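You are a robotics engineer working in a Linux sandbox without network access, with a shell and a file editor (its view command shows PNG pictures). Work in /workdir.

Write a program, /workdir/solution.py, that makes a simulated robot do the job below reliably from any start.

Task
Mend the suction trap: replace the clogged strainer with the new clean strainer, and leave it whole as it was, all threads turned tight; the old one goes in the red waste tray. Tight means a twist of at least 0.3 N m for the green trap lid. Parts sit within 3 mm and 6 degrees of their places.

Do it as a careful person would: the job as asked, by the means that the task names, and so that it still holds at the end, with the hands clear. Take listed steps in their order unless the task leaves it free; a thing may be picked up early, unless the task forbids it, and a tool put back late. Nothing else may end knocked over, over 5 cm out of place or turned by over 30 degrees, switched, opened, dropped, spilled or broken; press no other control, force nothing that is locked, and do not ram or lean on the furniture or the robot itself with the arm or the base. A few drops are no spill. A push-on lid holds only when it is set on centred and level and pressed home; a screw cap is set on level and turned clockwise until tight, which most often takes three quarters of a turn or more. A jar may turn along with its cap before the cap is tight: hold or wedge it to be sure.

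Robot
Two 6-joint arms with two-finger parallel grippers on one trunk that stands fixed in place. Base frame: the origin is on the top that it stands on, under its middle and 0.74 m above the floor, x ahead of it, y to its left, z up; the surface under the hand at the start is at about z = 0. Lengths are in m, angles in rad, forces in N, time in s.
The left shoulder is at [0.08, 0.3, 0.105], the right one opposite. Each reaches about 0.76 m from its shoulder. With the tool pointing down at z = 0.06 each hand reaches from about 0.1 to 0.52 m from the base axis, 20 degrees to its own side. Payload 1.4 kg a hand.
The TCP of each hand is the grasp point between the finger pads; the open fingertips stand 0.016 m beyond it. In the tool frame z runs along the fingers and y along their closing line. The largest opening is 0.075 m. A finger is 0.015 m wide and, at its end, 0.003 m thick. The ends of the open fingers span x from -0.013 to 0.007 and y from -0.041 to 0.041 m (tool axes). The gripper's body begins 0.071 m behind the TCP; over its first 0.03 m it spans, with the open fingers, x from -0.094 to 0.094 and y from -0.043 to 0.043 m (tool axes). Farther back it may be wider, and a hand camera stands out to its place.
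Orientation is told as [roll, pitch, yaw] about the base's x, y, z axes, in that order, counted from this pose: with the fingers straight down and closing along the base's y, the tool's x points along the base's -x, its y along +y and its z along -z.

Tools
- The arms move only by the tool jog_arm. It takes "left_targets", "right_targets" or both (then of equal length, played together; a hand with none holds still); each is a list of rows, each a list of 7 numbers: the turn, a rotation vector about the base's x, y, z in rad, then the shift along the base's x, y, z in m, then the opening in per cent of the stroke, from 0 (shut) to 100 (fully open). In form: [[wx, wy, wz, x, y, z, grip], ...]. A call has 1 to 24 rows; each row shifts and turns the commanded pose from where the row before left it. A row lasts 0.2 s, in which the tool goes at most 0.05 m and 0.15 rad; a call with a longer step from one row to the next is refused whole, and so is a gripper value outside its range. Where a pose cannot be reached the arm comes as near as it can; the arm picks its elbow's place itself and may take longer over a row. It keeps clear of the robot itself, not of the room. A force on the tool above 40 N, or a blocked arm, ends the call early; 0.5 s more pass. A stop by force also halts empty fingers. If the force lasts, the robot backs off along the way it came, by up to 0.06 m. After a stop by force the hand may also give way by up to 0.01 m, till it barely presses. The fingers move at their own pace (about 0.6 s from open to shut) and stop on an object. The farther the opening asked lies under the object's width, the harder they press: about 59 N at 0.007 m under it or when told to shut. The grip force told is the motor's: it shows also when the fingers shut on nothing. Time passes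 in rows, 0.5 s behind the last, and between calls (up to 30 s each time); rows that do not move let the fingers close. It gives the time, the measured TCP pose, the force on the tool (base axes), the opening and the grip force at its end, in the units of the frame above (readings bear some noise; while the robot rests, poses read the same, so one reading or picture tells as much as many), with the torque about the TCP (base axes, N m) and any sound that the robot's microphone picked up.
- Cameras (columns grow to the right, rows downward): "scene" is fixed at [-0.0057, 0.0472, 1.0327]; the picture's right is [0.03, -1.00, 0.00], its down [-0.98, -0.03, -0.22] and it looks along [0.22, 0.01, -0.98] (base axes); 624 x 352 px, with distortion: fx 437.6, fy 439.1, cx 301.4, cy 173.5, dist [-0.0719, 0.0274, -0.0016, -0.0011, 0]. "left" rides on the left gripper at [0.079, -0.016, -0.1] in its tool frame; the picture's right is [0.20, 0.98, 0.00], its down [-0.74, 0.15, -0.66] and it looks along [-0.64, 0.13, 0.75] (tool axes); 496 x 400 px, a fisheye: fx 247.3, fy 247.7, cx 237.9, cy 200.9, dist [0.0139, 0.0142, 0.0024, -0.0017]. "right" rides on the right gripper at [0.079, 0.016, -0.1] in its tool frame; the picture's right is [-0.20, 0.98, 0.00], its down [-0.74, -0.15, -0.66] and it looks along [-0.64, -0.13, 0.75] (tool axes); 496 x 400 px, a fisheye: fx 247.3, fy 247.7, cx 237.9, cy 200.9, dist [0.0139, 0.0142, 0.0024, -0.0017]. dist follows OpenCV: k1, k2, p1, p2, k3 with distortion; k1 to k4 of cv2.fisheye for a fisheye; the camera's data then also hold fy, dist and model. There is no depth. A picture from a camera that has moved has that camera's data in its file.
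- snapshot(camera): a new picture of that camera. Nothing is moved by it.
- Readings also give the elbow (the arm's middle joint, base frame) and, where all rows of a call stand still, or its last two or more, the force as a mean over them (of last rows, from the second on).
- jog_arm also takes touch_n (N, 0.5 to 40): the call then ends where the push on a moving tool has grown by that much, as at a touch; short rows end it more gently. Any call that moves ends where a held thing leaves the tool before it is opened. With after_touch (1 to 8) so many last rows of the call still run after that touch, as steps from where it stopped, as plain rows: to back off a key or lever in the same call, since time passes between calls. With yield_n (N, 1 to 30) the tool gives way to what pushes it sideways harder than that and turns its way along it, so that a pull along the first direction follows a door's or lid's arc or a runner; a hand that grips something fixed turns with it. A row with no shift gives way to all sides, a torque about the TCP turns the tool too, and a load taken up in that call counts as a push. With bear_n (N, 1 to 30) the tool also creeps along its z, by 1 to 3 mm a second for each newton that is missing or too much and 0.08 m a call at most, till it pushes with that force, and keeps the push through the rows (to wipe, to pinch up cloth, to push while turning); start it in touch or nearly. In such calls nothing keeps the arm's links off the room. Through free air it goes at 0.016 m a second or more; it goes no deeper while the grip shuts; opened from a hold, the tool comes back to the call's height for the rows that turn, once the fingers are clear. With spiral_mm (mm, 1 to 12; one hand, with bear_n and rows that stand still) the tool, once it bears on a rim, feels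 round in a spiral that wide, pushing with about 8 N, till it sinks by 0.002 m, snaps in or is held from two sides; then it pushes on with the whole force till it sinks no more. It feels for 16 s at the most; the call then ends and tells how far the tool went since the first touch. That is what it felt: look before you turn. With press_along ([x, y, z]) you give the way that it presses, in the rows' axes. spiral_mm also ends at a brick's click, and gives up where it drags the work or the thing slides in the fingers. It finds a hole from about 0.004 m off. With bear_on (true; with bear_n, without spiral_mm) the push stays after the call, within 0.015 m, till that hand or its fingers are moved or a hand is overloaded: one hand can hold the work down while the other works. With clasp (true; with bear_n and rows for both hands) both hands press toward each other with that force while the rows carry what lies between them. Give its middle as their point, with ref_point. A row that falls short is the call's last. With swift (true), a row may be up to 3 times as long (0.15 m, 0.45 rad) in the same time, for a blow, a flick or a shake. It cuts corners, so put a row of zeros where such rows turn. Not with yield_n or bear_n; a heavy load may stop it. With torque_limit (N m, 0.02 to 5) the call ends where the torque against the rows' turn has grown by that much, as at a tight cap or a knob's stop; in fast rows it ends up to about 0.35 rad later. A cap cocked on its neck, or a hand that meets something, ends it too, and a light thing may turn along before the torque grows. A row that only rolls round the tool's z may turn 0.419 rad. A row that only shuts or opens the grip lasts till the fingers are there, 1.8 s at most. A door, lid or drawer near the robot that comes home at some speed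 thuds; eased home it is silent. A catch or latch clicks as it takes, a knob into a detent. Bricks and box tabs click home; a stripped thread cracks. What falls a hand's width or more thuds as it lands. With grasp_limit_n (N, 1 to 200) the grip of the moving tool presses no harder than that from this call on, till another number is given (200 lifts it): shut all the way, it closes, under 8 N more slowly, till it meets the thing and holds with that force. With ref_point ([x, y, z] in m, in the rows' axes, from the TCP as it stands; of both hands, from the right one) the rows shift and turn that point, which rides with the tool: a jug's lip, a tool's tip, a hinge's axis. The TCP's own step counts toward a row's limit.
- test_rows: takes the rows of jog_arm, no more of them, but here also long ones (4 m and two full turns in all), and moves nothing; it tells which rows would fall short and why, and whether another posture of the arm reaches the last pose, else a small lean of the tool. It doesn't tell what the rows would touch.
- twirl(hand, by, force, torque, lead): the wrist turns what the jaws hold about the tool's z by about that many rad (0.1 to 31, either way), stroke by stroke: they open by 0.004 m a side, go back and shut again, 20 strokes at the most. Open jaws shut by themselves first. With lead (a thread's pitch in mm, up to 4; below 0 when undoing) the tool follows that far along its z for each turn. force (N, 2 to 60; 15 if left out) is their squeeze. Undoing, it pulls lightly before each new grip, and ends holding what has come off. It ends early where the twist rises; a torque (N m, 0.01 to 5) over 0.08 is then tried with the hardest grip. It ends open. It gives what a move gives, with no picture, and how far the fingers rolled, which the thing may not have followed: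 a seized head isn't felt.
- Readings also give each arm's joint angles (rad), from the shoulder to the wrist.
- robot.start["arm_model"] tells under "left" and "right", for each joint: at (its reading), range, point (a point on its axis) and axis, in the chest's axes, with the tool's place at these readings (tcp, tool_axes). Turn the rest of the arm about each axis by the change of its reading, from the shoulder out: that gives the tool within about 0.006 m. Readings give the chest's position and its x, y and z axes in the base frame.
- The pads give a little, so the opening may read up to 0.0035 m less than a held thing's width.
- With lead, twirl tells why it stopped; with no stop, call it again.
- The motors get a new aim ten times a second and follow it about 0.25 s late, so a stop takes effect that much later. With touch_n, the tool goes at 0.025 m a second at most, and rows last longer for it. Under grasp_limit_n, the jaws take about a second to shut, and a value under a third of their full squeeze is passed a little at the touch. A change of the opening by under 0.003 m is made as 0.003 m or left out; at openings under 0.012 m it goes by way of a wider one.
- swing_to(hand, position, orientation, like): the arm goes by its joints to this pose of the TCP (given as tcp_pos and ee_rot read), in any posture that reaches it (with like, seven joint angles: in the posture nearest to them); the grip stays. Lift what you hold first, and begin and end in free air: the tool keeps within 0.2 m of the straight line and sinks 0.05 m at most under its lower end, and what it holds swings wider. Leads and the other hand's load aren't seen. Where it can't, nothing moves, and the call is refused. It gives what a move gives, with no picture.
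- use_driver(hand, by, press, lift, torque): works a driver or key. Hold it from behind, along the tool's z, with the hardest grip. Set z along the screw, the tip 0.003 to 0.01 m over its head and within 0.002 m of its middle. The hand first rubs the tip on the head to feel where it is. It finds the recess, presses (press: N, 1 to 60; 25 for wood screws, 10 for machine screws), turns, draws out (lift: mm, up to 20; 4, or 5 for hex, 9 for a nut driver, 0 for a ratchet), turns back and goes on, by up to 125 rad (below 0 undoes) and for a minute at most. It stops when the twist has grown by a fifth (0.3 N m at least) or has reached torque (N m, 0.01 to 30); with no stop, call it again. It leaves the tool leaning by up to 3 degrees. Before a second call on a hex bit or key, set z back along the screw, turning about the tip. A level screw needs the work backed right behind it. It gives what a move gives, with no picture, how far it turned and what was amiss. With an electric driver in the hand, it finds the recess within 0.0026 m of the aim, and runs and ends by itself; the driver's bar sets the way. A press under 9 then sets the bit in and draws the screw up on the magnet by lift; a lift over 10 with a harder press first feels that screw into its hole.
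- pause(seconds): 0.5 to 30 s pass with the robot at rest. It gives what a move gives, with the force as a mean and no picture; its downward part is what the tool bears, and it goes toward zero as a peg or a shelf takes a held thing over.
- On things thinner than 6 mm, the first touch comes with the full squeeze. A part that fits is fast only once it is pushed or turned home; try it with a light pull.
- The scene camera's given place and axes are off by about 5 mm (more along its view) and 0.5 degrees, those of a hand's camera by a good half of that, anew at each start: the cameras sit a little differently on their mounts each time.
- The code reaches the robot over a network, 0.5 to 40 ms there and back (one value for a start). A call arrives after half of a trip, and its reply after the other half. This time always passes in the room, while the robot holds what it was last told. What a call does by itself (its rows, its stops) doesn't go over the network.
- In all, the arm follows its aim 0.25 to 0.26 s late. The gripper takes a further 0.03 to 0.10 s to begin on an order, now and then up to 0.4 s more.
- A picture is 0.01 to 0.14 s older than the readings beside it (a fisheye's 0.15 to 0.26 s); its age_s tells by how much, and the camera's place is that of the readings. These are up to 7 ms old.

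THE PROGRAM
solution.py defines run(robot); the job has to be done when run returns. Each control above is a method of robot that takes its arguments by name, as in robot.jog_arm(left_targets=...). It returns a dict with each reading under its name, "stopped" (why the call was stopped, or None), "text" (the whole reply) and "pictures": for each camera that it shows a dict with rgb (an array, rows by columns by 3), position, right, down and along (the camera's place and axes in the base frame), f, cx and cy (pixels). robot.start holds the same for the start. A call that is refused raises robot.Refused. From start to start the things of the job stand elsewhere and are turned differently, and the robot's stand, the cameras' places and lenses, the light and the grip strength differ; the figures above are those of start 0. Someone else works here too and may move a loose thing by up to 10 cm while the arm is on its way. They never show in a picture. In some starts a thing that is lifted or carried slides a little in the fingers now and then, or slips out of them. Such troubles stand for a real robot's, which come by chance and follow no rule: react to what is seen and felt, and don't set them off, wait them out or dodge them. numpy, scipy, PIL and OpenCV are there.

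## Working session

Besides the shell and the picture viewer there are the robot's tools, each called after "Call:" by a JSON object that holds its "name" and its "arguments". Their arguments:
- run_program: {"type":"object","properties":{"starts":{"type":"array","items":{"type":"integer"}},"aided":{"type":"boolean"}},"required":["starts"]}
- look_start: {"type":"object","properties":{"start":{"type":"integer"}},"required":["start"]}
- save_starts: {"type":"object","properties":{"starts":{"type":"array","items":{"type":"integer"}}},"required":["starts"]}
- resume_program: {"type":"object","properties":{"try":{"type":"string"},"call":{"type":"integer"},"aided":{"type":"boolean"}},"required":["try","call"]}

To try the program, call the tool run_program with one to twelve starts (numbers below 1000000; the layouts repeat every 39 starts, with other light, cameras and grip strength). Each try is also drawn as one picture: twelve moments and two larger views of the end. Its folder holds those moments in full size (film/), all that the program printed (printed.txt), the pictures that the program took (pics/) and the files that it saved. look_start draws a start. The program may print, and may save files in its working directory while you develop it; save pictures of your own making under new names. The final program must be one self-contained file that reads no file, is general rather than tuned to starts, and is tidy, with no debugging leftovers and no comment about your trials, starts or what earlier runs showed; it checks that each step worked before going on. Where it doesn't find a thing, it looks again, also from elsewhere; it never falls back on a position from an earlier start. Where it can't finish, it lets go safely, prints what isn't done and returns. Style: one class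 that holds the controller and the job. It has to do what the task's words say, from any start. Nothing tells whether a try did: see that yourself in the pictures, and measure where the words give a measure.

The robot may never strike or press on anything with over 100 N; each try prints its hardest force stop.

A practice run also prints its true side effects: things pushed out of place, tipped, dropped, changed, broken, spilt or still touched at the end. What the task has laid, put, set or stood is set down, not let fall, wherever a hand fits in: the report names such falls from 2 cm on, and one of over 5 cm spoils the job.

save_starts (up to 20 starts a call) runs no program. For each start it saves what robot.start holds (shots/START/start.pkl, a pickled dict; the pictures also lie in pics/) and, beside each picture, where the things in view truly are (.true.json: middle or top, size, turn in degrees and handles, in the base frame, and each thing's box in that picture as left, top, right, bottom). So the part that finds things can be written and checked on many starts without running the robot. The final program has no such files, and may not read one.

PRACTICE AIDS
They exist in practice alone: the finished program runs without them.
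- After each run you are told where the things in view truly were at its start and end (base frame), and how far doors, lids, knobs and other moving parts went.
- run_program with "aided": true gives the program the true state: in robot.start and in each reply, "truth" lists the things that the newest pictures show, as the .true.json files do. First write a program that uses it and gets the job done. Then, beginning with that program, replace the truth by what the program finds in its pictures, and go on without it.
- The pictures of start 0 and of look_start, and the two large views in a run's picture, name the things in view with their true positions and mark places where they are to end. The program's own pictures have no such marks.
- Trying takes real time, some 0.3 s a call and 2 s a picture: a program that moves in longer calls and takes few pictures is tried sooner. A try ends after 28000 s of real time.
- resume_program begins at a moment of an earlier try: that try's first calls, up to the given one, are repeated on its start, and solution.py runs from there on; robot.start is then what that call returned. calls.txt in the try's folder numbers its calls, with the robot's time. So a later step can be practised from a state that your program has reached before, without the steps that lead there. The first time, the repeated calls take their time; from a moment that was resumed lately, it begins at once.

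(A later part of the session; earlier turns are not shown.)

```bash
cd /workdir && cat src/f_control.py
```

```text
# ---------------------------------------------------------------- the controller and the job

CELL = 0.005
CELLS = np.stack(np.meshgrid(np.arange(-0.2, 0.8, CELL), np.arange(-0.9, 0.9, CELL), indexing='ij'), -1)
FRICTION = np.array([0.007, 0.018, 0.018, 0.013, 0.012, 0.010])
BACKLASH = np.array([0.0025, 0.0015, 0.0008, 0.0003, 0.002, 0.0005])
LEANS = np.radians([0, 6, 12, 18, 24, 30, 36])
STROKE = 0.075
TIGHT = 0.58


class TrapMender:
    """Keeps track of the arms and the things, moves the arms, and does the job with them.

    A step that has not worked raises RuntimeError; the step above it looks again and tries anew."""

    def __init__(self, robot):
        self.robot = robot
        self.arms = [self.new_arm(side) for side in ('left', 'right')]
        self.read(robot.start)
        self.standing = {}
        self.fitted = {name: frame((0, 0, THINGS[name].seat)) for name in (OLD, BAFFLE, LID)}
        self.screwed_on, self.tight = THREAD_ANGLE, False
        self.astray = {}
        self.setbacks, self.chance = 0, np.random.default_rng(0)
        self.seen_bare = np.zeros(CELLS.shape[:2], bool)
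        self.table_colours = {}

    # ------------------------------------------------------------ the arms' state

    def new_arm(self, side):
        """What is known of an arm. Its 'errors' are 6 joint offsets, 6 of the camera's mount, and the trap's place."""
        start = self.robot.start
        read = frame(start[side + '_tcp_pos'],
                     Rotation.from_euler('xyz', start[side + '_ee_rot']).as_matrix() @ TOOL_DOWN)
        deviations = [0.03, 0.012, 0.012, 0.04, 0.03, 0.04] + [0.003] * 3 + [0.004] * 3 + [0.1, 0.1, 1]
        return Record(side=side, geometry=arm_geometry(start['arm_model'][side], np.array(start['chest position'])),
                      mount=inverse(read) @ camera_pose(start['pictures'][side]),
                      errors=np.zeros(15), doubt=np.diag(deviations) ** 2, calibrated=False, mounted=0,
                      command=read, in_step=False, heading=np.zeros(6),
                      lag=np.c_[np.zeros(6), FRICTION], lag_doubt=np.tile(np.diag([0.008, 0.004]) ** 2, (6, 1, 1)),
                      opening=100.0, load=None, hold=None)

    def read(self, reply):
        for arm in self.arms:
            arm.joints = np.array(reply[arm.side + '_joint angles'], float)[JOINTS]
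            arm.width = float(reply[arm.side + '_width'])
            arm.twist = float(reply[arm.side + '_moment'][2])

    def tool(self, arm, errors=None):
        """Where the tool truly is."""
        errors = arm.errors if errors is None else errors
        return forward(arm.geometry, arm.joints + errors[:6] - BACKLASH * arm.heading)[0]

    def holder(self, name):
        return next((arm for arm in self.arms if arm.load == name), None)

    def camera(self, arm, errors=None):
        errors = arm.errors if errors is None else errors
        return self.tool(arm, errors) @ stepped(arm.mount, errors[6:12])

    def solve(self, arm, pose, margin=0.04):
        """The true joint angles for a tool pose, or None if it is out of reach."""
        joints = backward(arm.geometry, pose)
        return joints if joints is not None and self.joint_margin(arm, joints) > margin else None

    def joint_margin(self, arm, joints):
        low, high = arm.geometry.limits.T + arm.errors[:6]
        return min(np.min(joints - low), np.min(high - joints))

    def calibrate(self, arm, predict, seen, doubt):
        """Kalman update of the arm's errors from a pose that its camera has measured."""
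        errors = arm.errors
        for _ in range(2):
            expected = predict(errors)
            rates = np.array([gap(expected, predict(errors + step)) for step in 1e-5 * np.eye(15)]).T / 1e-5
            gain = arm.doubt @ rates.T @ np.linalg.inv(rates @ arm.doubt @ rates.T + doubt)
            errors = arm.errors + gain @ (gap(expected, seen) + rates @ (errors - arm.errors))
        arm.errors, arm.doubt = errors, arm.doubt - gain @ rates @ arm.doubt

    # ------------------------------------------------------------ moving

    def send(self, arm, rows, **options):
        """Play rows of (shift, turn), and tell whether they ran to their end."""
        for first in range(0, len(rows), 24):
            targets = [[*map(float, row[3:]), *map(float, row[:3]), arm.opening] for row in rows[first:first + 24]]
            reply = self.robot.jog_arm(**{arm.side + '_targets': targets}, **options)
            self.read(reply)
            if reply['stopped']:
                arm.in_step = False
                arm.command = forward(arm.geometry, arm.joints + arm.lag[:, 0])[0]
                return False
            for row in rows[first:first + 24]:
                arm.command = stepped(arm.command, row)
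        return True

    def get_in_step(self, arm):
        """Make the commanded pose known again, which it isn't at first and after a stop."""
        pose = forward(arm.geometry, np.clip(arm.joints + arm.lag[:, 0], *(arm.geometry.limits + [0.01, -0.01]).T))[0]
        angles = Rotation.from_matrix(pose[:3, :3] @ TOOL_DOWN).as_euler('xyz')
        try:
            self.read(self.robot.swing_to(hand=arm.side, position=pose[:3, 3].tolist(), orientation=angles.tolist()))
        except self.robot.Refused:
            return
        arm.command, arm.in_step = pose, True

    def play(self, arm, path, pace=1.0, free=True):
        """Follow true joint angles, leading each joint by as much as its friction makes it lag."""
        path = np.array([arm.joints + arm.errors[:6] - BACKLASH * arm.heading, *path])
        poses = [forward(arm.geometry, joints)[0] for joints in path]
        effort = np.cumsum([0, *(1e-6 + self.row_share(gap(a, b)) for a, b in zip(poses, poses[1:]))])
        count = int(effort[-1] * 2.0 / pace) + 1
        marks = effort[-1] * np.sin(np.linspace(0, np.pi / 2, count + 1)[1:])
        command, rows, anchor, push = arm.command, [], path[0].copy(), np.zeros(6)
        for joints in np.array([np.interp(marks, effort, angles) for angles in path.T]).T:
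            going = np.abs(joints - anchor) > 0.0015
            push[going], anchor[going] = np.sign(joints - anchor)[going], joints[going]
            arm.heading = np.where(push, push, arm.heading)
            aim = joints - arm.errors[:6] + BACKLASH * arm.heading + arm.lag[:, 0] + push * arm.lag[:, 1]
            aim = np.clip(aim, *(arm.geometry.limits + [0.003, -0.003]).T)
            target = forward(arm.geometry, aim)[0]
            step = gap(command, target)
            pieces = int(self.row_share(step)) + 1
            rows += [step / pieces] * pieces
            command = target
        if not self.send(arm, rows + [np.zeros(6)] * 2):
            raise RuntimeError(f'the {arm.side} arm was stopped')
        if free:
            self.learn_lag(arm, aim - arm.joints, push, np.abs(path - path[0]).max())

    @staticmethod
    def row_share(step):
        return max(np.linalg.norm(step[:3]) / 0.048, np.linalg.norm(step[3:]) / 0.145)

    @staticmethod
    def learn_lag(arm, lag, push, travel):
        """Kalman update of each moved joint's sag and friction."""
        arm.lag_doubt += np.diag([0.0012 + 0.004 * min(travel, 1), 0.001]) ** 2
        for k in np.flatnonzero(push):
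            rates = np.array([1, push[k]])
            gain = arm.lag_doubt[k] @ rates / (rates @ arm.lag_doubt[k] @ rates + 0.0015 ** 2)
            arm.lag[k] += gain * np.clip(lag[k] - rates @ arm.lag[k], -0.02, 0.02)
            arm.lag_doubt[k] -= np.outer(gain, rates @ arm.lag_doubt[k])
        arm.lag[:, 1] = np.clip(arm.lag[:, 1], 0.3 * FRICTION, 2 * FRICTION)

    def follow(self, arm, poses, pace=0.5, free=True):
        path = [self.solve(arm, pose, 0.0) for pose in poses]
        if any(joints is None for joints in path):
            raise RuntimeError(f'the {arm.side} arm does not reach')
        self.play(arm, path, pace, free)

    def straight(self, arm, goal, pace=0.3, free=True):
        start = self.tool(arm)
        step = gap(start, goal)
        count = int(5 * self.row_share(step)) + 1
        self.follow(arm, [stepped(start, step * k / count) for k in range(1, count + 1)], pace, free)

    def settle(self, arm, goal, within=0.0008):
        """Go to a near pose in free air, and correct until the tool, or the foot of its load, is there."""
        point = arm.hold[:3, 3] if arm.load else np.zeros(3)
        for _ in range(5):
            pose = self.tool(arm)
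            miss = carry(goal, point) - carry(pose, point)
            if np.linalg.norm(miss * [1, 1, 0.6]) < within and np.linalg.norm(gap(pose, goal)[3:]) < 12 * within:
                return
            self.straight(arm, goal)

    def relax(self, arm):
        """Stop pressing on whatever the tool touches."""
        self.play(arm, [arm.joints + arm.errors[:6] - BACKLASH * arm.heading], free=False)

    def set_opening(self, arm, width, **options):
        arm.opening = float(np.clip(100 * width / STROKE, 0, 100))
        for _ in range(3):
            before = arm.width
            self.send(arm, [np.zeros(6)] * 2, **options)
            if abs(arm.width - width) < 0.003 or abs(arm.width - before) < 0.001:
                break

    # ------------------------------------------------------------ finding a way

    def chart(self, arm, without=(), arms=True):
        """Heights over the table. What was never seen bare counts as a steep heap of something."""
        heights, explained = np.zeros(CELLS.shape[:2], np.float32), self.seen_bare.copy()
        for name in THINGS:
            pose = self.pose_of(name)
            if pose is None or self.holder(name):
                continue
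            local = np.abs((CELLS - pose[:2, 3]) @ upright((0, 0, 0), yaw_of(pose))[:2, :2])
            distance, thing = np.linalg.norm(local, axis=2), THINGS[name]
            if name == TRAP:
                parts = [(np.all(local < [0.085, 0.07], 2), 0.018), (np.all(local < [0.071, 0.012], 2), 0.074),
                         (distance < thing.radius, thing.height)]
            elif name == TRAY:
                parts = [(np.all(local < 0.06, 2), thing.height)]
            else:
                points = carry(pose, part_points(name))
                parts = [(distance_to_segment(CELLS, pose[:2, 3], carry(pose, thing.height * UP)[:2]) < thing.radius,
                          points[:, 2].max())]
            for area, height in parts:
                explained |= cv2.dilate(area.astype(np.uint8), np.ones((9, 9))) > 0
                if name not in without:
                    heights[area] = np.maximum(heights[area], height)
        heights[np.linalg.norm(CELLS, axis=2) < 0.05] = 1
        for other in self.arms:
            from_base = np.linalg.norm(CELLS - other.geometry.points[0, :2], axis=2)
            heights[from_base < 0.05] = 0.13
            explained |= from_base < 0.11
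            if arms and other is not arm:
                pose, places = forward(other.geometry, other.joints + other.errors[:6])
                links = [*places, carry(pose, (-0.05, 0, -0.08)), carry(pose, (0.07, 0, -0.1))]
                for start, end in zip(links, links[1:]):
                    heights[distance_to_segment(CELLS, start[:2], end[:2]) < 0.06] = 1
        unknown = CELL * cv2.distanceTransform((~explained).astype(np.uint8), cv2.DIST_L2, 3)
        heights = cv2.dilate(heights, cv2.getStructuringElement(cv2.MORPH_ELLIPSE, (7, 7)))
        return np.maximum(heights, np.minimum(2.7 * unknown, 0.27))

    def clearance(self, arm, joints, heights, points):
        """How far points on the tool, and the forearm, stay off the things and off the arm itself."""
        pose, places = forward(arm.geometry, joints)
        points = carry(pose, points)
        own = distance_to_segment(points, places[1], places[2]).min() - 0.04
        around = np.array([(0.03, 0, -0.03), (-0.03, 0, -0.03), (0, 0.03, -0.03), (0, -0.03, -0.03)])
        links = np.vstack([np.linspace(places[2], places[3], 5), places[4:]])
        points = np.vstack([points, (links[:, None] + around).reshape(-1, 3)])
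        cells = np.clip(np.round((points[:, :2] - CELLS[0, 0]) / CELL).astype(int), 0, np.array(heights.shape) - 1)
        return min(own, np.min(points[:, 2] - heights[cells[:, 0], cells[:, 1]]))

    def lifted(self, arm, pose, height, pull, margin=0.04):
        """Joint angles with the tool raised to a height and drawn in, leaning outward as far as that needs."""
        outward = unit((pose[:3, 3] - arm.geometry.points[0]) * [1, 1, 0])
        for lean in np.arange(0, 0.6, 0.04):
            step = np.r_[max(height - pose[2, 3], 0) * UP - pull * outward, lean * np.cross(outward, UP)]
            joints = self.solve(arm, stepped(pose, step), margin)
            if joints is not None:
                return joints
        return None

    def rise(self, arm, height):
        """Go straight up, leaning outward only where the wrist needs it."""
        pose = self.tool(arm)
        path = [self.lifted(arm, pose, pose[2, 3] + step, 0, 0.005) for step in np.linspace(0, height, 8)[1:]]
        self.play(arm, [joints for joints in path if joints is not None], 0.4, free=False)

    def travel(self, arm, goal):
        """Go through free air to a pose, by the shortest of some ways that clears everything."""
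        if not arm.in_step:
            self.get_in_step(arm)
        start, heights = self.tool(arm), self.chart(arm)
        points = hand_points(arm.width)
        if arm.load:
            points = np.vstack([points, carry(arm.hold, part_points(arm.load))])
        first, last = arm.joints + arm.errors[:6], self.solve(arm, goal, 0.01)
        if last is None:
            raise RuntimeError(f'the {arm.side} arm does not reach')
        ways = [[]]
        for height in (0.09, 0.13, 0.16, 0.18, 0.2, 0.225, 0.25):
            up, down = (self.lifted(arm, pose, height, 0) for pose in (start, goal))
            ways += [[up], [down], [up, down]]
            for pull in (0.06, 0.13):
                inner = [self.lifted(arm, pose, height, pull) for pose in (start, goal)]
                ways += [[up, *inner, down], [inner[0]], [inner[1]]]
        ways = [np.array([first, *way, last]) for way in ways if all(joints is not None for joints in way)]
        best = Record(cost=np.inf)
        for length, k in sorted((np.abs(np.diff(way, axis=0)).max(1).sum(), k) for k, way in enumerate(ways)):
            if length > best.cost:
                break
            path = np.vstack([np.linspace(a, b, int(np.abs(b - a).max() / 0.04) + 2)[1:]
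                              for a, b in zip(ways[k], ways[k][1:])])
            room = np.array([self.clearance(arm, joints, heights, points) for joints in path])
            cost = length + np.sum(np.maximum(0.022 - room, 0) * 15 + np.maximum(0.006 - room, 0) * 200)
            if cost < best.cost:
                best = Record(cost=cost, path=path, room=room)
        self.play(arm, best.path)

    def site(self, arm, name, kind, pose):
< truncated lines 279-286 >
... 3] - arm.geometry.points[0])[1::-1])
        points, best = hand_points(width), Record(cost=np.inf, yaw=radial)
        for turn in sorted(np.radians(np.arange(-180, 180, 15)), key=abs):
            low = axial(site.pose, radial + turn) @ inverse(hold)
            cost = 6 * abs(low[2, 1]) * tilt_of(site.pose)
            for pose in (raised(low, site.rise), low):
                joints = self.solve(arm, pose, 0.05) if cost < best.cost else None
                if joints is None:
                    break
                room = self.clearance(arm, joints, site.heights, points[points[:, 2] < -0.02])
                cost += 0.08 * joints[5] ** 2 + 8 * max(0.12 - self.joint_margin(arm, joints), 0)
                cost += 100 * max(0.03 - stretch(forward(arm.geometry, joints)[1]), 0)
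                cost += 20 * max(0.025 - room, 0) + 200 * max(0.005 - room, 0)
            else:
                if cost < best.cost:
                    best = Record(cost=cost, yaw=radial + turn, pose=low)
        return best

    def withdraw(self, arm, heading=None):
        """Draw an arm in and up, by default out to its own side."""
        base = arm.geometry.points[0]
        heading = 0.5 * np.sign(base[1]) if heading is None else heading
        self.travel(arm, upright(base * [1, 1, 0], heading) @ frame((0.22, 0, 0)) @ leaning(0.19, 0.22))

    def make_way(self, arm):
        """Take the other arm out of this one's way."""
        for other in self.arms:
            base = other.geometry.points[0]
            if other is not arm and (self.tool(other)[1, 3] - base[1]) * np.sign(base[1]) < 0.05:
                self.withdraw(other)

    # ------------------------------------------------------------ seeing

    def pose_of(self, name):
        if self.holder(name):
            return self.tool(self.holder(name)) @ self.holder(name).hold
        if name in self.fitted:
            return self.standing[TRAP] @ self.fitted[name] if TRAP in self.standing else None
        return self.standing.get(name)

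    def forget(self, name):
        self.fitted.pop(name, None)
        self.standing.pop(name, None)

    def note(self, name, pose):
        """Record where a thing is: in the trap, or by itself."""
        self.forget(name)
        inside = inverse(self.standing[TRAP]) @ pose if TRAP in self.standing else np.eye(4)
        if name in PARTS and np.hypot(*inside[:2, 3]) < 0.03 and inside[2, 3] > 0.028:
            self.fitted[name] = inside
        else:
            self.standing[name] = pose

    def surroundings(self, view, without=()):
        """All that may hide a thing in a picture, as shapes with their poses in the camera."""
        back, scene = inverse(view.pose), []
        for arm in [view.arm] if view.arm else self.arms:
            scene.append((gripper_shape(arm.width), back @ self.tool(arm)))
            if not view.arm:
                places = forward(arm.geometry, arm.joints + arm.errors[:6])[1]
                links = [*places[:4], carry(self.tool(arm), (-0.04, 0, -0.1)), self.camera(arm)[:3, 3]]
                scene.append(([rod(start, end, 0.035) for start, end in zip(links, links[1:])], back))
        for name in THINGS:
            pose = self.pose_of(name)
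            if pose is not None and name not in without:
                scene.append((THINGS[name].shape, back @ pose))
        return scene

    def look(self, arm=None):
        """A new picture from an arm's camera or, without an arm, from the scene camera."""
        camera = arm.side if arm else 'scene'
        picture = self.robot.snapshot(camera=camera)['pictures'][camera]
        view = make_view(picture, self.camera(arm) if arm else camera_pose(picture), self.table_colours.get(camera))
        view.arm = arm
        self.table_colours.setdefault(camera, view.table)
        if arm and arm.mounted < 4 and not arm.load and arm.opening:
            self.check_mount(view)
        spots = np.dstack([CELLS, np.zeros(CELLS.shape[:2])])
        pixels = project(view, carry(inverse(view.pose), spots))
        bare = in_picture(view, pixels) & (sample(cv2.erode(cv2.blur(view.bare, (5, 5)), np.ones((3, 3))), pixels) > 0.7)
        if arm:
            bare &= np.linalg.norm(spots - view.pose[:3, 3], axis=2) < (0.45 if arm.calibrated else 0.25)
        self.seen_bare |= bare
        return view

    def check_mount(self, view):
        """Learn from the fingers in the picture how the camera sits on the hand."""
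        arm = view.arm

        def predict(errors):
            return inverse(stepped(arm.mount, errors[6:12]))

        result = fit(view, gripper_shape(arm.width), predict(arm.errors), uncertainty(0.003, 0.005), (), (16, 10, 6, 5))
        if result.share > 0.7:
            self.calibrate(arm, predict, result.pose, result.doubt + uncertainty(0.0004, 0.002))
            arm.mounted += 1
            view.pose = self.camera(arm)

    def blur_of(self, view):
        """How far a camera may be from where it is thought to be: a shift and a turn."""
        if not view.arm:
            return 0.008, 0.012
        return (0.0025, 0.012) if view.arm.calibrated else (0.008, 0.05)

    def measure(self, view, name, pose, shift, turn, reaches=(14, 8, 4, 3), shape=None, without=()):
        """Fit a thing near a pose in the base frame that is known to within a shift and a turn."""
        back = inverse(view.pose)
        result = examine(view, shape or THINGS[name].shape, back @ pose, uncertainty(shift, turn, back[:3, :3]),
                         self.surroundings(view, (name, *without)), reaches)
        if result:
            result.place = view.pose @ result.pose
        return result

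    def see_trap(self, view):
        """Measure the trap, wherever in the picture it stands, and calibrate the arm on it."""
        shift, turn = self.blur_of(view)
        shape, result = THINGS[TRAP].shape, None
        lid = self.screwed_on > 1
        if lid:
            shape = shape + moved(THINGS[LID].shape, self.fitted[LID])
        doubt = (0.008, 0.008, 2 * shift), (2 * turn, 2 * turn, 0.08)
        if TRAP in self.standing:
            without = tuple(self.fitted) if lid else ()
            for half in (0,) if view.arm and view.arm.calibrated else (0, np.pi):
                guess = self.standing[TRAP] @ frame(turn=(0, 0, half))
                other = self.measure(view, TRAP, guess, *doubt, (24, 14, 8, 4, 3), shape, without)
                if other and (not result or other.share > result.share):
                    result = other
        if not result or result.share < 0.65:
            if not lid:
                shape = shape + [solid for name, pose in self.fitted.items() for solid in moved(THINGS[name].shape, pose)]
            hidden = covered(view, self.surroundings(view, (TRAP, *self.fitted)))
            for guess in trap_guesses(view, hidden):
                other = self.measure(view, TRAP, guess, *doubt, (20, 12, 6, 4, 3), shape, tuple(self.fitted))
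                if other and other.region.bare > 0.35 and other.share > (result.share + 0.02 if result else 0.5):
                    result = other
        if not result or result.region.sight < (0.15 if view.arm and view.arm.calibrated else 0.45):
            return False
        known = self.standing.get(TRAP)
        seen = upright(result.place[:3, 3] * [1, 1, 0], yaw_of(result.place))
        if view.arm:
            self.calibrate_on_trap(view, result, seen, known)
        elif known is None or self.differs(known, seen, 0.02, 0.15):
            self.standing[TRAP] = seen
        return True

    @staticmethod
    def differs(pose, other, shift, turn=np.inf):
        step = gap(pose, other)
        return np.linalg.norm(step[:3]) > shift or np.linalg.norm(step[3:]) > turn

    def calibrate_on_trap(self, view, result, seen, known):
        arm = view.arm

        def trap(errors):
            return upright((*errors[12:14], 0), errors[14])

        shift, turn = self.blur_of(view)
        if known is None or self.differs(known, seen, 2 * shift + 0.015 * (not arm.calibrated), 3 * turn):
            self.forget_trap(arm, seen, 0.05, 0.3)
        elif self.differs(known, trap(arm.errors), 1e-6, 1e-6):
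            self.forget_trap(arm, known, 0.007, 0.04)
        arm.doubt += np.diag([0.0007] * 6 + [0] * 6 + [0.0003, 0.0003, 0.002]) ** 2
        self.calibrate(arm, lambda errors: inverse(self.camera(arm, errors)) @ trap(errors), result.pose,
                       result.doubt + uncertainty(0.0004, 0.002))
        arm.calibrated = True
        self.standing[TRAP], view.pose = trap(arm.errors), self.camera(arm)

    @staticmethod
    def forget_trap(arm, pose, shift, turn):
        arm.errors[12:] = *pose[:2, 3], yaw_of(pose)
        arm.doubt[12:], arm.doubt[:, 12:] = 0, 0
        arm.doubt[12:, 12:] = np.diag([shift, shift, turn]) ** 2

    def see(self, view, name):
        """Measure a thing where it should be, else wherever it is in the picture."""
        if name == TRAP:
            return self.see_trap(view)
        results = [self.see_near(view, name, self.standing[name])] if name in self.standing else []
        if not any(result and result.share > 0.7 for result in results):
            results += [self.see_near(view, name, pose) for pose in self.guesses(view, name)]
        best = max(filter(None, results), key=lambda result: result.score, default=None)
        if not best:
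            return False
        level = 0.004 * (name != TRAY and self.in_tray(best.place))
        if name in self.astray and (tilt_of(best.place) > 0.1 or best.place[2, 3] > level + 0.01):
            self.note(name, best.place)
        elif view.arm:
            self.calibrate_on_table(view, best, level)
            place = view.pose @ best.pose
            self.standing[name] = upright(place[:3, 3], yaw_of(place))
        elif name not in self.standing or self.differs(self.standing[name], best.place, 0.028):
            self.standing[name] = upright((*best.place[:2, 3], level), yaw_of(best.place))
        return True

    def guesses(self, view, name):
        """Poses that a thing may have, by the patches of its colour. A part gone astray may lie any way."""
        poses, rests = [], [(0, yaw) for yaw in ((0, 0.52, 1.05) if name == TRAY else (0,))]
        if name in self.astray:
            part = THINGS[name]
            rests += [(tilt, yaw) for tilt in (0.45, *part.rests) for yaw in np.arange(8 if tilt < 3 else 1) * np.pi / 4]
            if TRAP in self.standing:
                poses = [raised(self.standing[TRAP], height) for height in (part.seat + 0.003, part.mouth)]
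        for pixel in patches(view, name, covered(view, self.surroundings(view, (name,)))):
            for pose in (resting(name, *rest) for rest in rests):
                poses.append(frame(on_level(view, pixel, carry(pose, THINGS[name].middle * UP)[2]) * [1, 1, 0]) @ pose)
        return poses

    def see_near(self, view, name, pose):
        """Fit a thing near a pose, but not where another part is known to be."""
        shift, turn = self.blur_of(view)
        turns = (0.15, 0.15, 0.3) if name in self.astray else (turn, turn, 0.3 if name == TRAY else 0.001)
        result = self.measure(view, name, pose, (0.012, 0.012, shift + 0.005 * (name in self.astray)), turns,
                              (20, 12, 6, 4, 3))
        if not result or result.region.sight < 0.25:
            return None
        others = [self.pose_of(other) for other in (OLD, CLEAN) if other != name and name in (OLD, CLEAN)]
        return result if all(other is None or self.differs(other, result.place, 0.04) for other in others) else None

    def in_tray(self, pose):
        return TRAY in self.standing and np.all(np.abs(carry(inverse(self.standing[TRAY]), pose[:3, 3])) < [0.03, 0.03, 0.015])

    def calibrate_on_table(self, view, result, height):
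        """Learn the arm's errors from the height and tilt at which a thing that stands on the table is seen."""
        arm, level = view.arm, upright((*result.place[:2, 3], height), yaw_of(result.place))
        arm.doubt += np.diag([0.0007] * 6 + [0] * 9) ** 2
        self.calibrate(arm, lambda errors: inverse(self.camera(arm, errors)) @ level, result.pose,
                       result.doubt + uncertainty((1, 1, 0.001), (0.01, 0.01, 1), view.pose[:3, :3].T))
        view.pose = self.camera(arm)

    def see_fitted(self, view, name):
        """Measure how a part sits in the trap. A lid that is screwed on cannot be off centre."""
        play = 0.0003 if name == LID and self.screwed_on > 1 else 0.003
        result = self.measure(view, name, self.pose_of(name), (play, play, 0.004), (0.04, 0.04, 0.001), (10, 6, 4, 3))
        if result:
            self.fitted[name] = inverse(self.standing[TRAP]) @ result.place
        return bool(result)

    def check(self, view, name):
        """Measure a thing that has to be in the picture; if it isn't, its place counts as unknown."""
        if name in self.fitted:
            self.check(view, TRAP)
        if not (self.see_fitted(view, name) if name in self.fitted else self.see(view, name)):
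            if name in PARTS and (name in self.fitted or self.setbacks):
                self.astray[name] = self.pose_of(name)[:3, 3]
            self.forget(name)
            raise RuntimeError(f'the {name} is not where it should be')

    def see_load(self, view):
        """Measure how the held part sits in the fingers."""
        arm = view.arm
        tool, part = self.tool(arm), THINGS[arm.load]
        middle = frame((0, 0, part.grip))
        shape = moved(part.shape, inverse(middle))
        back = inverse(view.pose)
        doubt = uncertainty((0.004, 0.0007, 0.004), (0.015, 0.12, 0.015), (back @ tool)[:3, :3])
        others, best = self.surroundings(view, (arm.load,)), None
        for slide, swing in ((0, 0), (0.008, 0), (0, 0.25), (0, -0.25), (0.008, 0.25), (0.008, -0.25)):
            guess = back @ tool @ frame((0, 0, slide), (0, swing, 0)) @ arm.hold @ middle
            result = examine(view, shape, guess, doubt, others, (16, 10, 6, 4, 3))
            if result and (not best or result.share > best.share + 0.03):
                best = result
            if best and best.share > 0.75:
                break
        if best:
            arm.hold = inverse(back @ tool) @ best.pose @ inverse(middle)
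        return bool(best)

    def find(self, name):
        """Look for a thing from above, and then with either hand from all around."""
        if self.see(self.look(), name):
            return
        for arm in self.arms:
            side = np.sign(arm.geometry.points[0, 1])
            for heading in side * np.array([-0.5, 0.2, 0.9, 1.5, -0.9, 0.5]):
                self.withdraw(arm, heading)
                if self.see(self.look(arm), name) or self.see(self.look(), name):
                    if arm is not self.arms[0]:
                        self.withdraw(arm)
                    return
        raise RuntimeError(f'the {name} is not to be seen')
```

```bash
cd /workdir && cat src/g_job.py
```

```text
    # ------------------------------------------------------------ planning a move

    def target(self, name, kind):
        """Where a part's foot is to be set in the trap or in the tray."""
        if kind == TRAY:
            return frame(self.standing[TRAY][:3, 3] + 0.004 * UP)
        if name == BAFFLE and CLEAN in self.fitted:
            stem = carry(self.pose_of(CLEAN), THINGS[CLEAN].height * UP)
            return frame((*(0.6 * stem[:2] + 0.4 * self.standing[TRAP][:2, 3]), THINGS[name].seat))
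        return frame(self.standing[TRAP][:3, 3] + (THINGS[name].seat + THREAD_ANGLE * THREAD_LEAD * (name == LID)) * UP)

    def parking_spots(self, name, near):
        """Roomy spots of bare table for a part with their costs, the best first."""
        bare = self.seen_bare & (self.chart(self.arms[0], (name,), arms=False) < 0.001)
        room = CELL * cv2.distanceTransform(bare.astype(np.uint8), cv2.DIST_L2, 5) - THINGS[name].radius
        reach = np.min([np.linalg.norm(CELLS - arm.geometry.points[0, :2], axis=2) for arm in self.arms], 0)
        cost = np.linalg.norm(CELLS - near[:2], axis=2) + 5 * np.maximum(0.04 - room, 0)
        cost += 2 * np.maximum(0.2 - np.minimum(reach, np.linalg.norm(CELLS, axis=2)), 0)
        cost[(room < 0.003) | (reach > 0.46) | (CELLS[..., 0] < 0.03)] = np.inf
        spots = []
        while len(spots) < 12 and np.isfinite(cost.min()):
            cell = np.unravel_index(cost.argmin(), cost.shape)
            spots.append((frame((*CELLS[cell], 0)), 4 * cost[cell]))
            cost[np.linalg.norm(CELLS - CELLS[cell], axis=2) < 0.05] = np.inf
        return spots

    def fresh_grips(self, name):
        """The ways to grip a part. After setbacks chance has a say, so that another way gets tried."""
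        return [Record(arm=arm, lean=lean, hold=inverse(leaning(THINGS[name].grip, lean)),
                       cost=lean + number + self.chance.uniform(0, 0.3 * min(self.setbacks, 4)))
                for number, arm in enumerate(self.arms) for lean in LEANS]

    def stances(self, name, kind, pose, grips):
        """The best stance at a place for each of some grips."""
        sites = {arm.side: self.site(arm, name, kind, pose) for arm in self.arms}
        return [self.stance(grip.arm, grip.hold, sites[grip.arm.side], THINGS[name].handle + 0.026) for grip in grips]

    def plan_move(self, name, kind):
        """Choose the arm and the grip that bring a part to a place, or else to a spot on its way there."""
        pose, holder = self.pose_of(name), self.holder(name)
        fresh = self.fresh_grips(name)
        grips = [Record(arm=holder, hold=holder.hold, cost=0)] if holder else fresh
        starts = [Record(cost=0)] if holder else self.stances(name, TRAP if name in self.fitted else TABLE, pose, grips)

        def cheapest(grips, here, there):
            return min((Record(cost=grip.cost + start.cost + end.cost, grip=grip, start=start, end=end)
                        for grip, start, end in zip(grips, here, there)), key=lambda plan: plan.cost)

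        plans, near = [], pose[:3, 3]
        if kind != TABLE:
            goal = self.target(name, kind)
            plans.append(cheapest(grips, starts, self.stances(name, kind, goal, grips)))
            plans[0].kind, plans[0].goal = kind, goal
            near = (near + goal[:3, 3]) / 2
        if not plans or plans[0].cost > 2:
            ends = self.stances(name, kind, goal, fresh) if plans else None
            for spot, cost in self.parking_spots(name, near):
                plan = cheapest(grips, starts, self.stances(name, TABLE, spot, grips))
                plan.kind, plan.goal = TABLE, spot
                plan.cost += cost + (cheapest(fresh, self.stances(name, TABLE, spot, fresh), ends).cost if ends else 0)
                plans.append(plan)
        best = min(plans, key=lambda plan: plan.cost, default=None)
        if not best or not np.isfinite(best.cost):
            raise RuntimeError(f'there is no way to bring the {name} to the {kind}')
        return best

    # ------------------------------------------------------------ taking and leaving parts

    def grip_pose(self, name, yaw, lean):
        pose = self.pose_of(name)
        if tilt_of(pose) < 0.12:
            return upright(carry(pose, THINGS[name].grip * UP), yaw) @ leaning(0, lean)
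        return axial(pose, yaw) @ leaning(THINGS[name].grip, lean)

    def hover(self, name):
        """How far over its grip the tool has to be for the fingertips to clear a part."""
        return THINGS[name].height - THINGS[name].grip + 0.038

    def close_in(self, arm, name, yaw, lean):
        """Bring the open fingers around a part's handle, looking at it from above and again from there."""
        self.set_opening(arm, THINGS[name].handle + 0.026)
        planned = self.grip_pose(name, yaw, lean)
        self.travel(arm, raised(planned, self.hover(name)))
        self.check(self.look(arm), name)
        pose = self.grip_pose(name, yaw, lean)
        if self.differs(planned, pose, 0.025, 0.2):
            raise RuntimeError(f'the {name} is elsewhere than planned')
        self.settle(arm, raised(pose, self.hover(name) - 0.012), 0.002)
        self.straight(arm, raised(pose, 0.002))
        self.centre_on(arm, name, yaw, lean)

    def centre_on(self, arm, name, yaw, lean):
        planned = self.grip_pose(name, yaw, lean)
        self.check(self.look(arm), name)
        if self.differs(planned, self.grip_pose(name, yaw, lean), 0.01):
            raise RuntimeError(f'the {name} is not between the fingers')
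        self.settle(arm, self.grip_pose(name, yaw, lean))

    def squeeze(self, arm, name):
        self.set_opening(arm, 0, grasp_limit_n=THINGS[name].squeeze)
        if not self.grips(arm, name):
            raise RuntimeError(f'the fingers have missed the {name}')

    @staticmethod
    def grips(arm, name):
        return abs(arm.width - THINGS[name].handle + 0.001) < 0.005

    def let_go(self, arm, name):
        self.relax(arm)
        self.set_opening(arm, THINGS[name].handle + 0.022)

    def take(self, name, plan):
        """Grip a part, lift it clear, and see how it sits in the fingers."""
        arm, part, in_trap = plan.grip.arm, THINGS[name], name in self.fitted
        self.make_way(arm)
        self.close_in(arm, name, plan.start.yaw, plan.grip.lean)
        self.squeeze(arm, name)
        start, pose = self.tool(arm), self.pose_of(name)
        hold = inverse(start) @ self.grip_pose(name, plan.start.yaw, 0) @ inverse(leaning(part.grip, 0))
        hold[1, 3] -= carry(hold, part.grip * UP)[1]
        if in_trap and name == LID:
            self.straight(arm, raised(start, 0.011), free=False)
            if self.tool(arm)[2, 3] < start[2, 3] + 0.006:
                self.straight(arm, start, free=False)
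                self.screwed_on = 2.0
                raise RuntimeError('the lid is still on its thread')
        self.forget(name)
        self.astray.pop(name, None)
        arm.load, arm.hold = name, hold
        self.straight(arm, raised(start, max(part.entry - pose[2, 3], 0) + 0.012 if in_trap else 0.03), free=False)
        self.check_load(self.look(arm))

    def check_load(self, view):
        if not self.grips(view.arm, view.arm.load) or not self.see_load(view):
            raise RuntimeError(f'the {view.arm.load} is not seen in the fingers')

    def sink(self, arm, low, height):
        """Lower the load to a height over its place, and tell how far above that it has stayed."""
        self.straight(arm, raised(low, height), free=False)
        return carry(self.tool(arm), arm.hold[:3, 3])[2] - carry(low, arm.hold[:3, 3])[2] - height

    def insert(self, arm, low):
        """Lower the load into the trap step by step; where it catches, try again a little to one side."""
        mouth = THINGS[arm.load].mouth - carry(low, arm.hold[:3, 3])[2]
        heights = np.linspace(max(mouth - 0.009, 0), 0, int(mouth / 0.014) + 1)
        for count in range(8):
            aside = frame(upright((0, 0, 0), 2.4 * count)[:3, 0] * 0.0009 * np.sqrt(count)) @ low
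            self.settle(arm, raised(aside, mouth + 0.004), 0.0006)
            if all(self.sink(arm, low if step else aside, height) < 0.0045 for step, height in enumerate(heights)):
                self.sink(arm, low, -0.004)
                return
            self.straight(arm, raised(low, mouth + 0.006), free=False)
        raise RuntimeError(f'the {arm.load} does not go in')

    def leave(self, name, plan):
        """Carry the load to a place, set it down there, and look at it."""
        arm, kind, low = plan.grip.arm, plan.kind, plan.end.pose
        goal, rise = plan.goal, self.site(arm, name, kind, plan.goal).rise
        self.travel(arm, raised(low, rise))
        for _ in range(3):
            view = self.look(arm)
            self.check_load(view)
            if kind != TABLE:
                self.check(view, kind)
                goal = self.target(name, kind)
            low, before = axial(goal, plan.end.yaw) @ inverse(arm.hold), low
            if self.differs(plan.end.pose, low, 0.025, 0.15):
                raise RuntimeError(f'the {name} needs another way to the {kind}')
            if not self.differs(before, low, 0.0015 if kind == TRAP else 0.006, 0.02 if kind == TRAP else 0.06):
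                break
            self.settle(arm, raised(low, rise - 0.006), 0.0015)
        if kind == TRAP:
            self.insert(arm, low)
        else:
            self.straight(arm, raised(low, 0.006))
            for depth in np.arange(0.004, 0.025, 0.004):
                if self.sink(arm, low, -depth) > 0.003:
                    break
        pose = upright(self.pose_of(name)[:3, 3], 0)
        self.let_go(arm, name)
        arm.load = None
        self.note(name, pose)
        self.rise(arm, self.hover(name))
        self.check(self.look(arm), name)

    def is_at(self, name, kind):
        if kind == TRAP:
            pose = self.fitted.get(name)
            return pose is not None and pose[2, 3] < self.target(name, TRAP)[2, 3] + 0.005 and tilt_of(pose) < 0.1
        return name in self.standing and self.in_tray(self.standing[name])

    def move(self, name, kind):
        """Bring a part to the trap, the tray or a free spot on the table, or at least nearer to it."""
        if not self.holder(name):
            self.take(name, self.plan_move(name, kind))
        self.leave(name, self.plan_move(name, kind))

    # ------------------------------------------------------------ the thread

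    def plan_stroke(self):
        """The arm, the lean and the range of yaws for the longest turn of the lid in one grip."""
        part, best = THINGS[LID], None
        points = hand_points(part.handle + 0.026)
        points = points[points[:, 2] < -0.02]
        foot = self.standing[TRAP][:3, 3] + part.seat * UP
        for number, arm in enumerate(self.arms):
            heights = self.site(arm, LID, TRAP, frame(foot)).heights
            yaws = np.arctan2(*(foot - arm.geometry.points[0])[1::-1]) + np.radians(np.arange(-90, 91, 10))
            for lean in LEANS[:5]:
                fine = []
                for yaw in yaws:
                    low = upright(foot, yaw) @ leaning(part.grip, lean)
                    joints = [self.solve(arm, raised(low, height), 0.07) for height in (-0.004, 0.016)]
                    fine.append(all(j is not None and self.clearance(arm, j, heights, points) > 0.015 for j in joints))
                for first, after in np.flatnonzero(np.diff(np.r_[0, fine, 0])).reshape(-1, 2):
                    score = min(yaws[after - 1] - yaws[first], 2.6) - 3 * lean - number
                    if not best or score > best.score:
                        best = Record(score=score, arm=arm, lean=lean, low=yaws[first], high=yaws[after - 1])
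        if not best or best.high - best.low < 0.5:
            raise RuntimeError('there is no room to turn the lid')
        return best

    def helix(self, start, first, last, press=0.0):
        """Tool poses that turn the gripped lid along its thread, counter-clockwise for positive angles."""
        centre = self.standing[TRAP][:3, 3]
        return [raised(swung(start, centre, angle * UP), angle * THREAD_LEAD - press)
                for angle in np.linspace(first, last, int(abs(last - first) / 0.05) + 2)[1:]]

    def grip_lid(self, stroke, yaw):
        """Grip the lid's knob at the yaw where a stroke begins."""
        arm, middle = stroke.arm, (stroke.low + stroke.high) / 2
        if self.differs(self.tool(arm), self.grip_pose(LID, 0, 0), 0.012):
            self.make_way(arm)
            grips = [grip for grip in self.fresh_grips(LID) if grip.arm is arm]
            start, grip = min(zip(self.stances(LID, TRAP, self.pose_of(LID), grips), grips),
                              key=lambda way: way[0].cost + way[1].cost)
            self.close_in(arm, LID, start.yaw, grip.lean)
        now = np.clip(middle + wrapped(yaw_of(self.tool(arm) @ frame(turn=TOOL_DOWN)) - middle), stroke.low, stroke.high)
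        self.straight(arm, raised(self.grip_pose(LID, now, stroke.lean), 0.007))
        self.follow(arm, [raised(self.grip_pose(LID, angle, stroke.lean), 0.007)
                          for angle in np.linspace(now, yaw, int(abs(yaw - now) / 0.05) + 2)], 1.0)
        self.centre_on(arm, LID, yaw, stroke.lean)
        self.squeeze(arm, LID)
        return self.tool(arm)

    def end_stroke(self, arm, start, angle):
        """Let go of the lid and count how far it has been turned."""
        self.screwed_on -= angle + wrapped(yaw_of(self.tool(arm) @ inverse(start)) - angle)
        height = THINGS[LID].seat + THREAD_LEAD * np.clip(THREAD_ANGLE - self.screwed_on, 0, THREAD_ANGLE)
        self.fitted[LID] = frame(height * UP)
        self.let_go(arm, LID)

    def unscrew(self):
        """Turn the lid counter-clockwise to the end of its thread and a little beyond."""
        stroke = self.plan_stroke()
        arm = stroke.arm
        while self.screwed_on > -0.5:
            angle = min(stroke.high - stroke.low, self.screwed_on + 0.6)
            start = self.grip_lid(stroke, (stroke.low + stroke.high - angle) / 2)
            self.follow(arm, self.helix(start, 0, angle), 0.7, free=False)
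            self.end_stroke(arm, start, angle)
        self.screwed_on = 0.0
        self.rise(arm, self.hover(LID))

    def screw_on(self):
        """Turn the lid clockwise, a little at a time, until it resists with the wanted twist."""
        stroke, twists = self.plan_stroke(), []
        arm = stroke.arm

        def enough():
            return np.mean([0, *twists][-2:]) > TIGHT or len(twists) > 17

        while not enough():
            if self.screwed_on > 2 * THREAD_ANGLE:
                return self.reseat_lid()
            start, angle = self.grip_lid(stroke, stroke.high), 0.0
            while angle < stroke.high - stroke.low - 0.1 and not enough():
                step = 0.04 if twists else 0.15
                self.follow(arm, self.helix(start, -angle, -angle - step, 0.004 + 0.003 * self.setbacks), free=False)
                angle += step
                twists = twists + [arm.twist] if arm.twist > 0.27 else []
            self.end_stroke(arm, start, -angle)
        self.rise(arm, self.hover(LID))
        self.check(self.look(arm), LID)
        if self.fitted[LID][2, 3] > THINGS[LID].seat + 0.003 or tilt_of(self.fitted[LID]) > 0.07:
            return self.reseat_lid()
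        if max(twists) < 0.8 * TIGHT:
            raise RuntimeError('the lid turns on without coming tight')
        self.tight = True

    def reseat_lid(self):
        """Take off a lid that has not found its thread, and set it on anew."""
        self.screwed_on = min(self.screwed_on, THREAD_ANGLE)
        self.unscrew()
        self.move(LID, TRAP)

    # ------------------------------------------------------------ the job

    def survey(self):
        """Find the trap, the clean strainer and the tray, and calibrate the working arm on the trap."""
        for arm in (None, *self.arms):
            view = self.look(arm)
            for name in (TRAP, CLEAN, TRAY):
                if name not in self.standing:
                    self.see(view, name)
        for arm in self.arms:
            self.get_in_step(arm)
            self.play(arm, [self.lifted(arm, self.tool(arm), 0.165, 0.01)])
            self.withdraw(arm)
        self.look()
        if TRAP not in self.standing:
            self.find(TRAP)
        arm = self.plan_stroke().arm
        for turn in (0, -0.8, 0.8):
            point = self.standing[TRAP][:3, 3]
            yaw = np.arctan2(*(point - arm.geometry.points[0])[1::-1]) + turn
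            joints = self.lifted(arm, upright(point, yaw) @ frame((-0.03, 0, 0)) @ leaning(0.18, 0.1), 0.18, 0)
            if joints is not None and self.clearance(arm, joints, self.chart(arm), hand_points(STROKE)) > 0.015:
                self.travel(arm, forward(arm.geometry, joints)[0])
                view = self.look(arm)
                if self.see_trap(view):
                    self.see(view, CLEAN)
                    self.see(view, TRAY)

    def still_to_do(self):
        return [(name, kind) for name, kind in zip(PARTS, (TRAY, TRAP, TRAP, TRAP)) if not self.is_at(name, kind)]

    def advance(self):
        """Do the next step that the state of the things calls for."""
        for name in THINGS:
            if self.pose_of(name) is None:
                self.find(name)
        if not self.still_to_do():
            return self.screw_on()
        name, kind = self.still_to_do()[0]
        if name in self.fitted or kind == TRAP:
            for cover in PARTS[max(PARTS.index(name), 1) + 1:]:
                if cover in self.fitted:
                    name, kind = cover, TABLE
        for arm in self.arms:
            if arm.load not in (None, name):
                name, kind = arm.load, TABLE
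        if name == LID and self.screwed_on:
            return self.unscrew()
        self.move(name, kind)

    def recover(self):
        """After a setback: notice a lost load, open the fingers unless they carry something, and rise."""
        for arm in self.arms:
            if arm.load and not self.grips(arm, arm.load):
                self.astray[arm.load], arm.load = self.pose_of(arm.load)[:3, 3], None
            if not arm.load and not arm.opening:
                self.set_opening(arm, min(arm.width + 0.022, STROKE))
            pose = self.tool(arm)
            if pose[2, 3] < 0.16:
                self.rise(arm, min(0.17 - pose[2, 3], 0.05))

    def mend(self):
        self.survey()
        for _ in range(24):
            try:
                self.advance()
                self.setbacks = 0
                if self.tight:
                    break
            except RuntimeError as setback:
                print(f'Setback: {setback}.')
                self.setbacks += 1
                if self.setbacks > 3:
                    break
                self.recover()
        for arm in self.arms:
            self.withdraw(arm)


def run(robot):
    TrapMender(robot).mend()
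```

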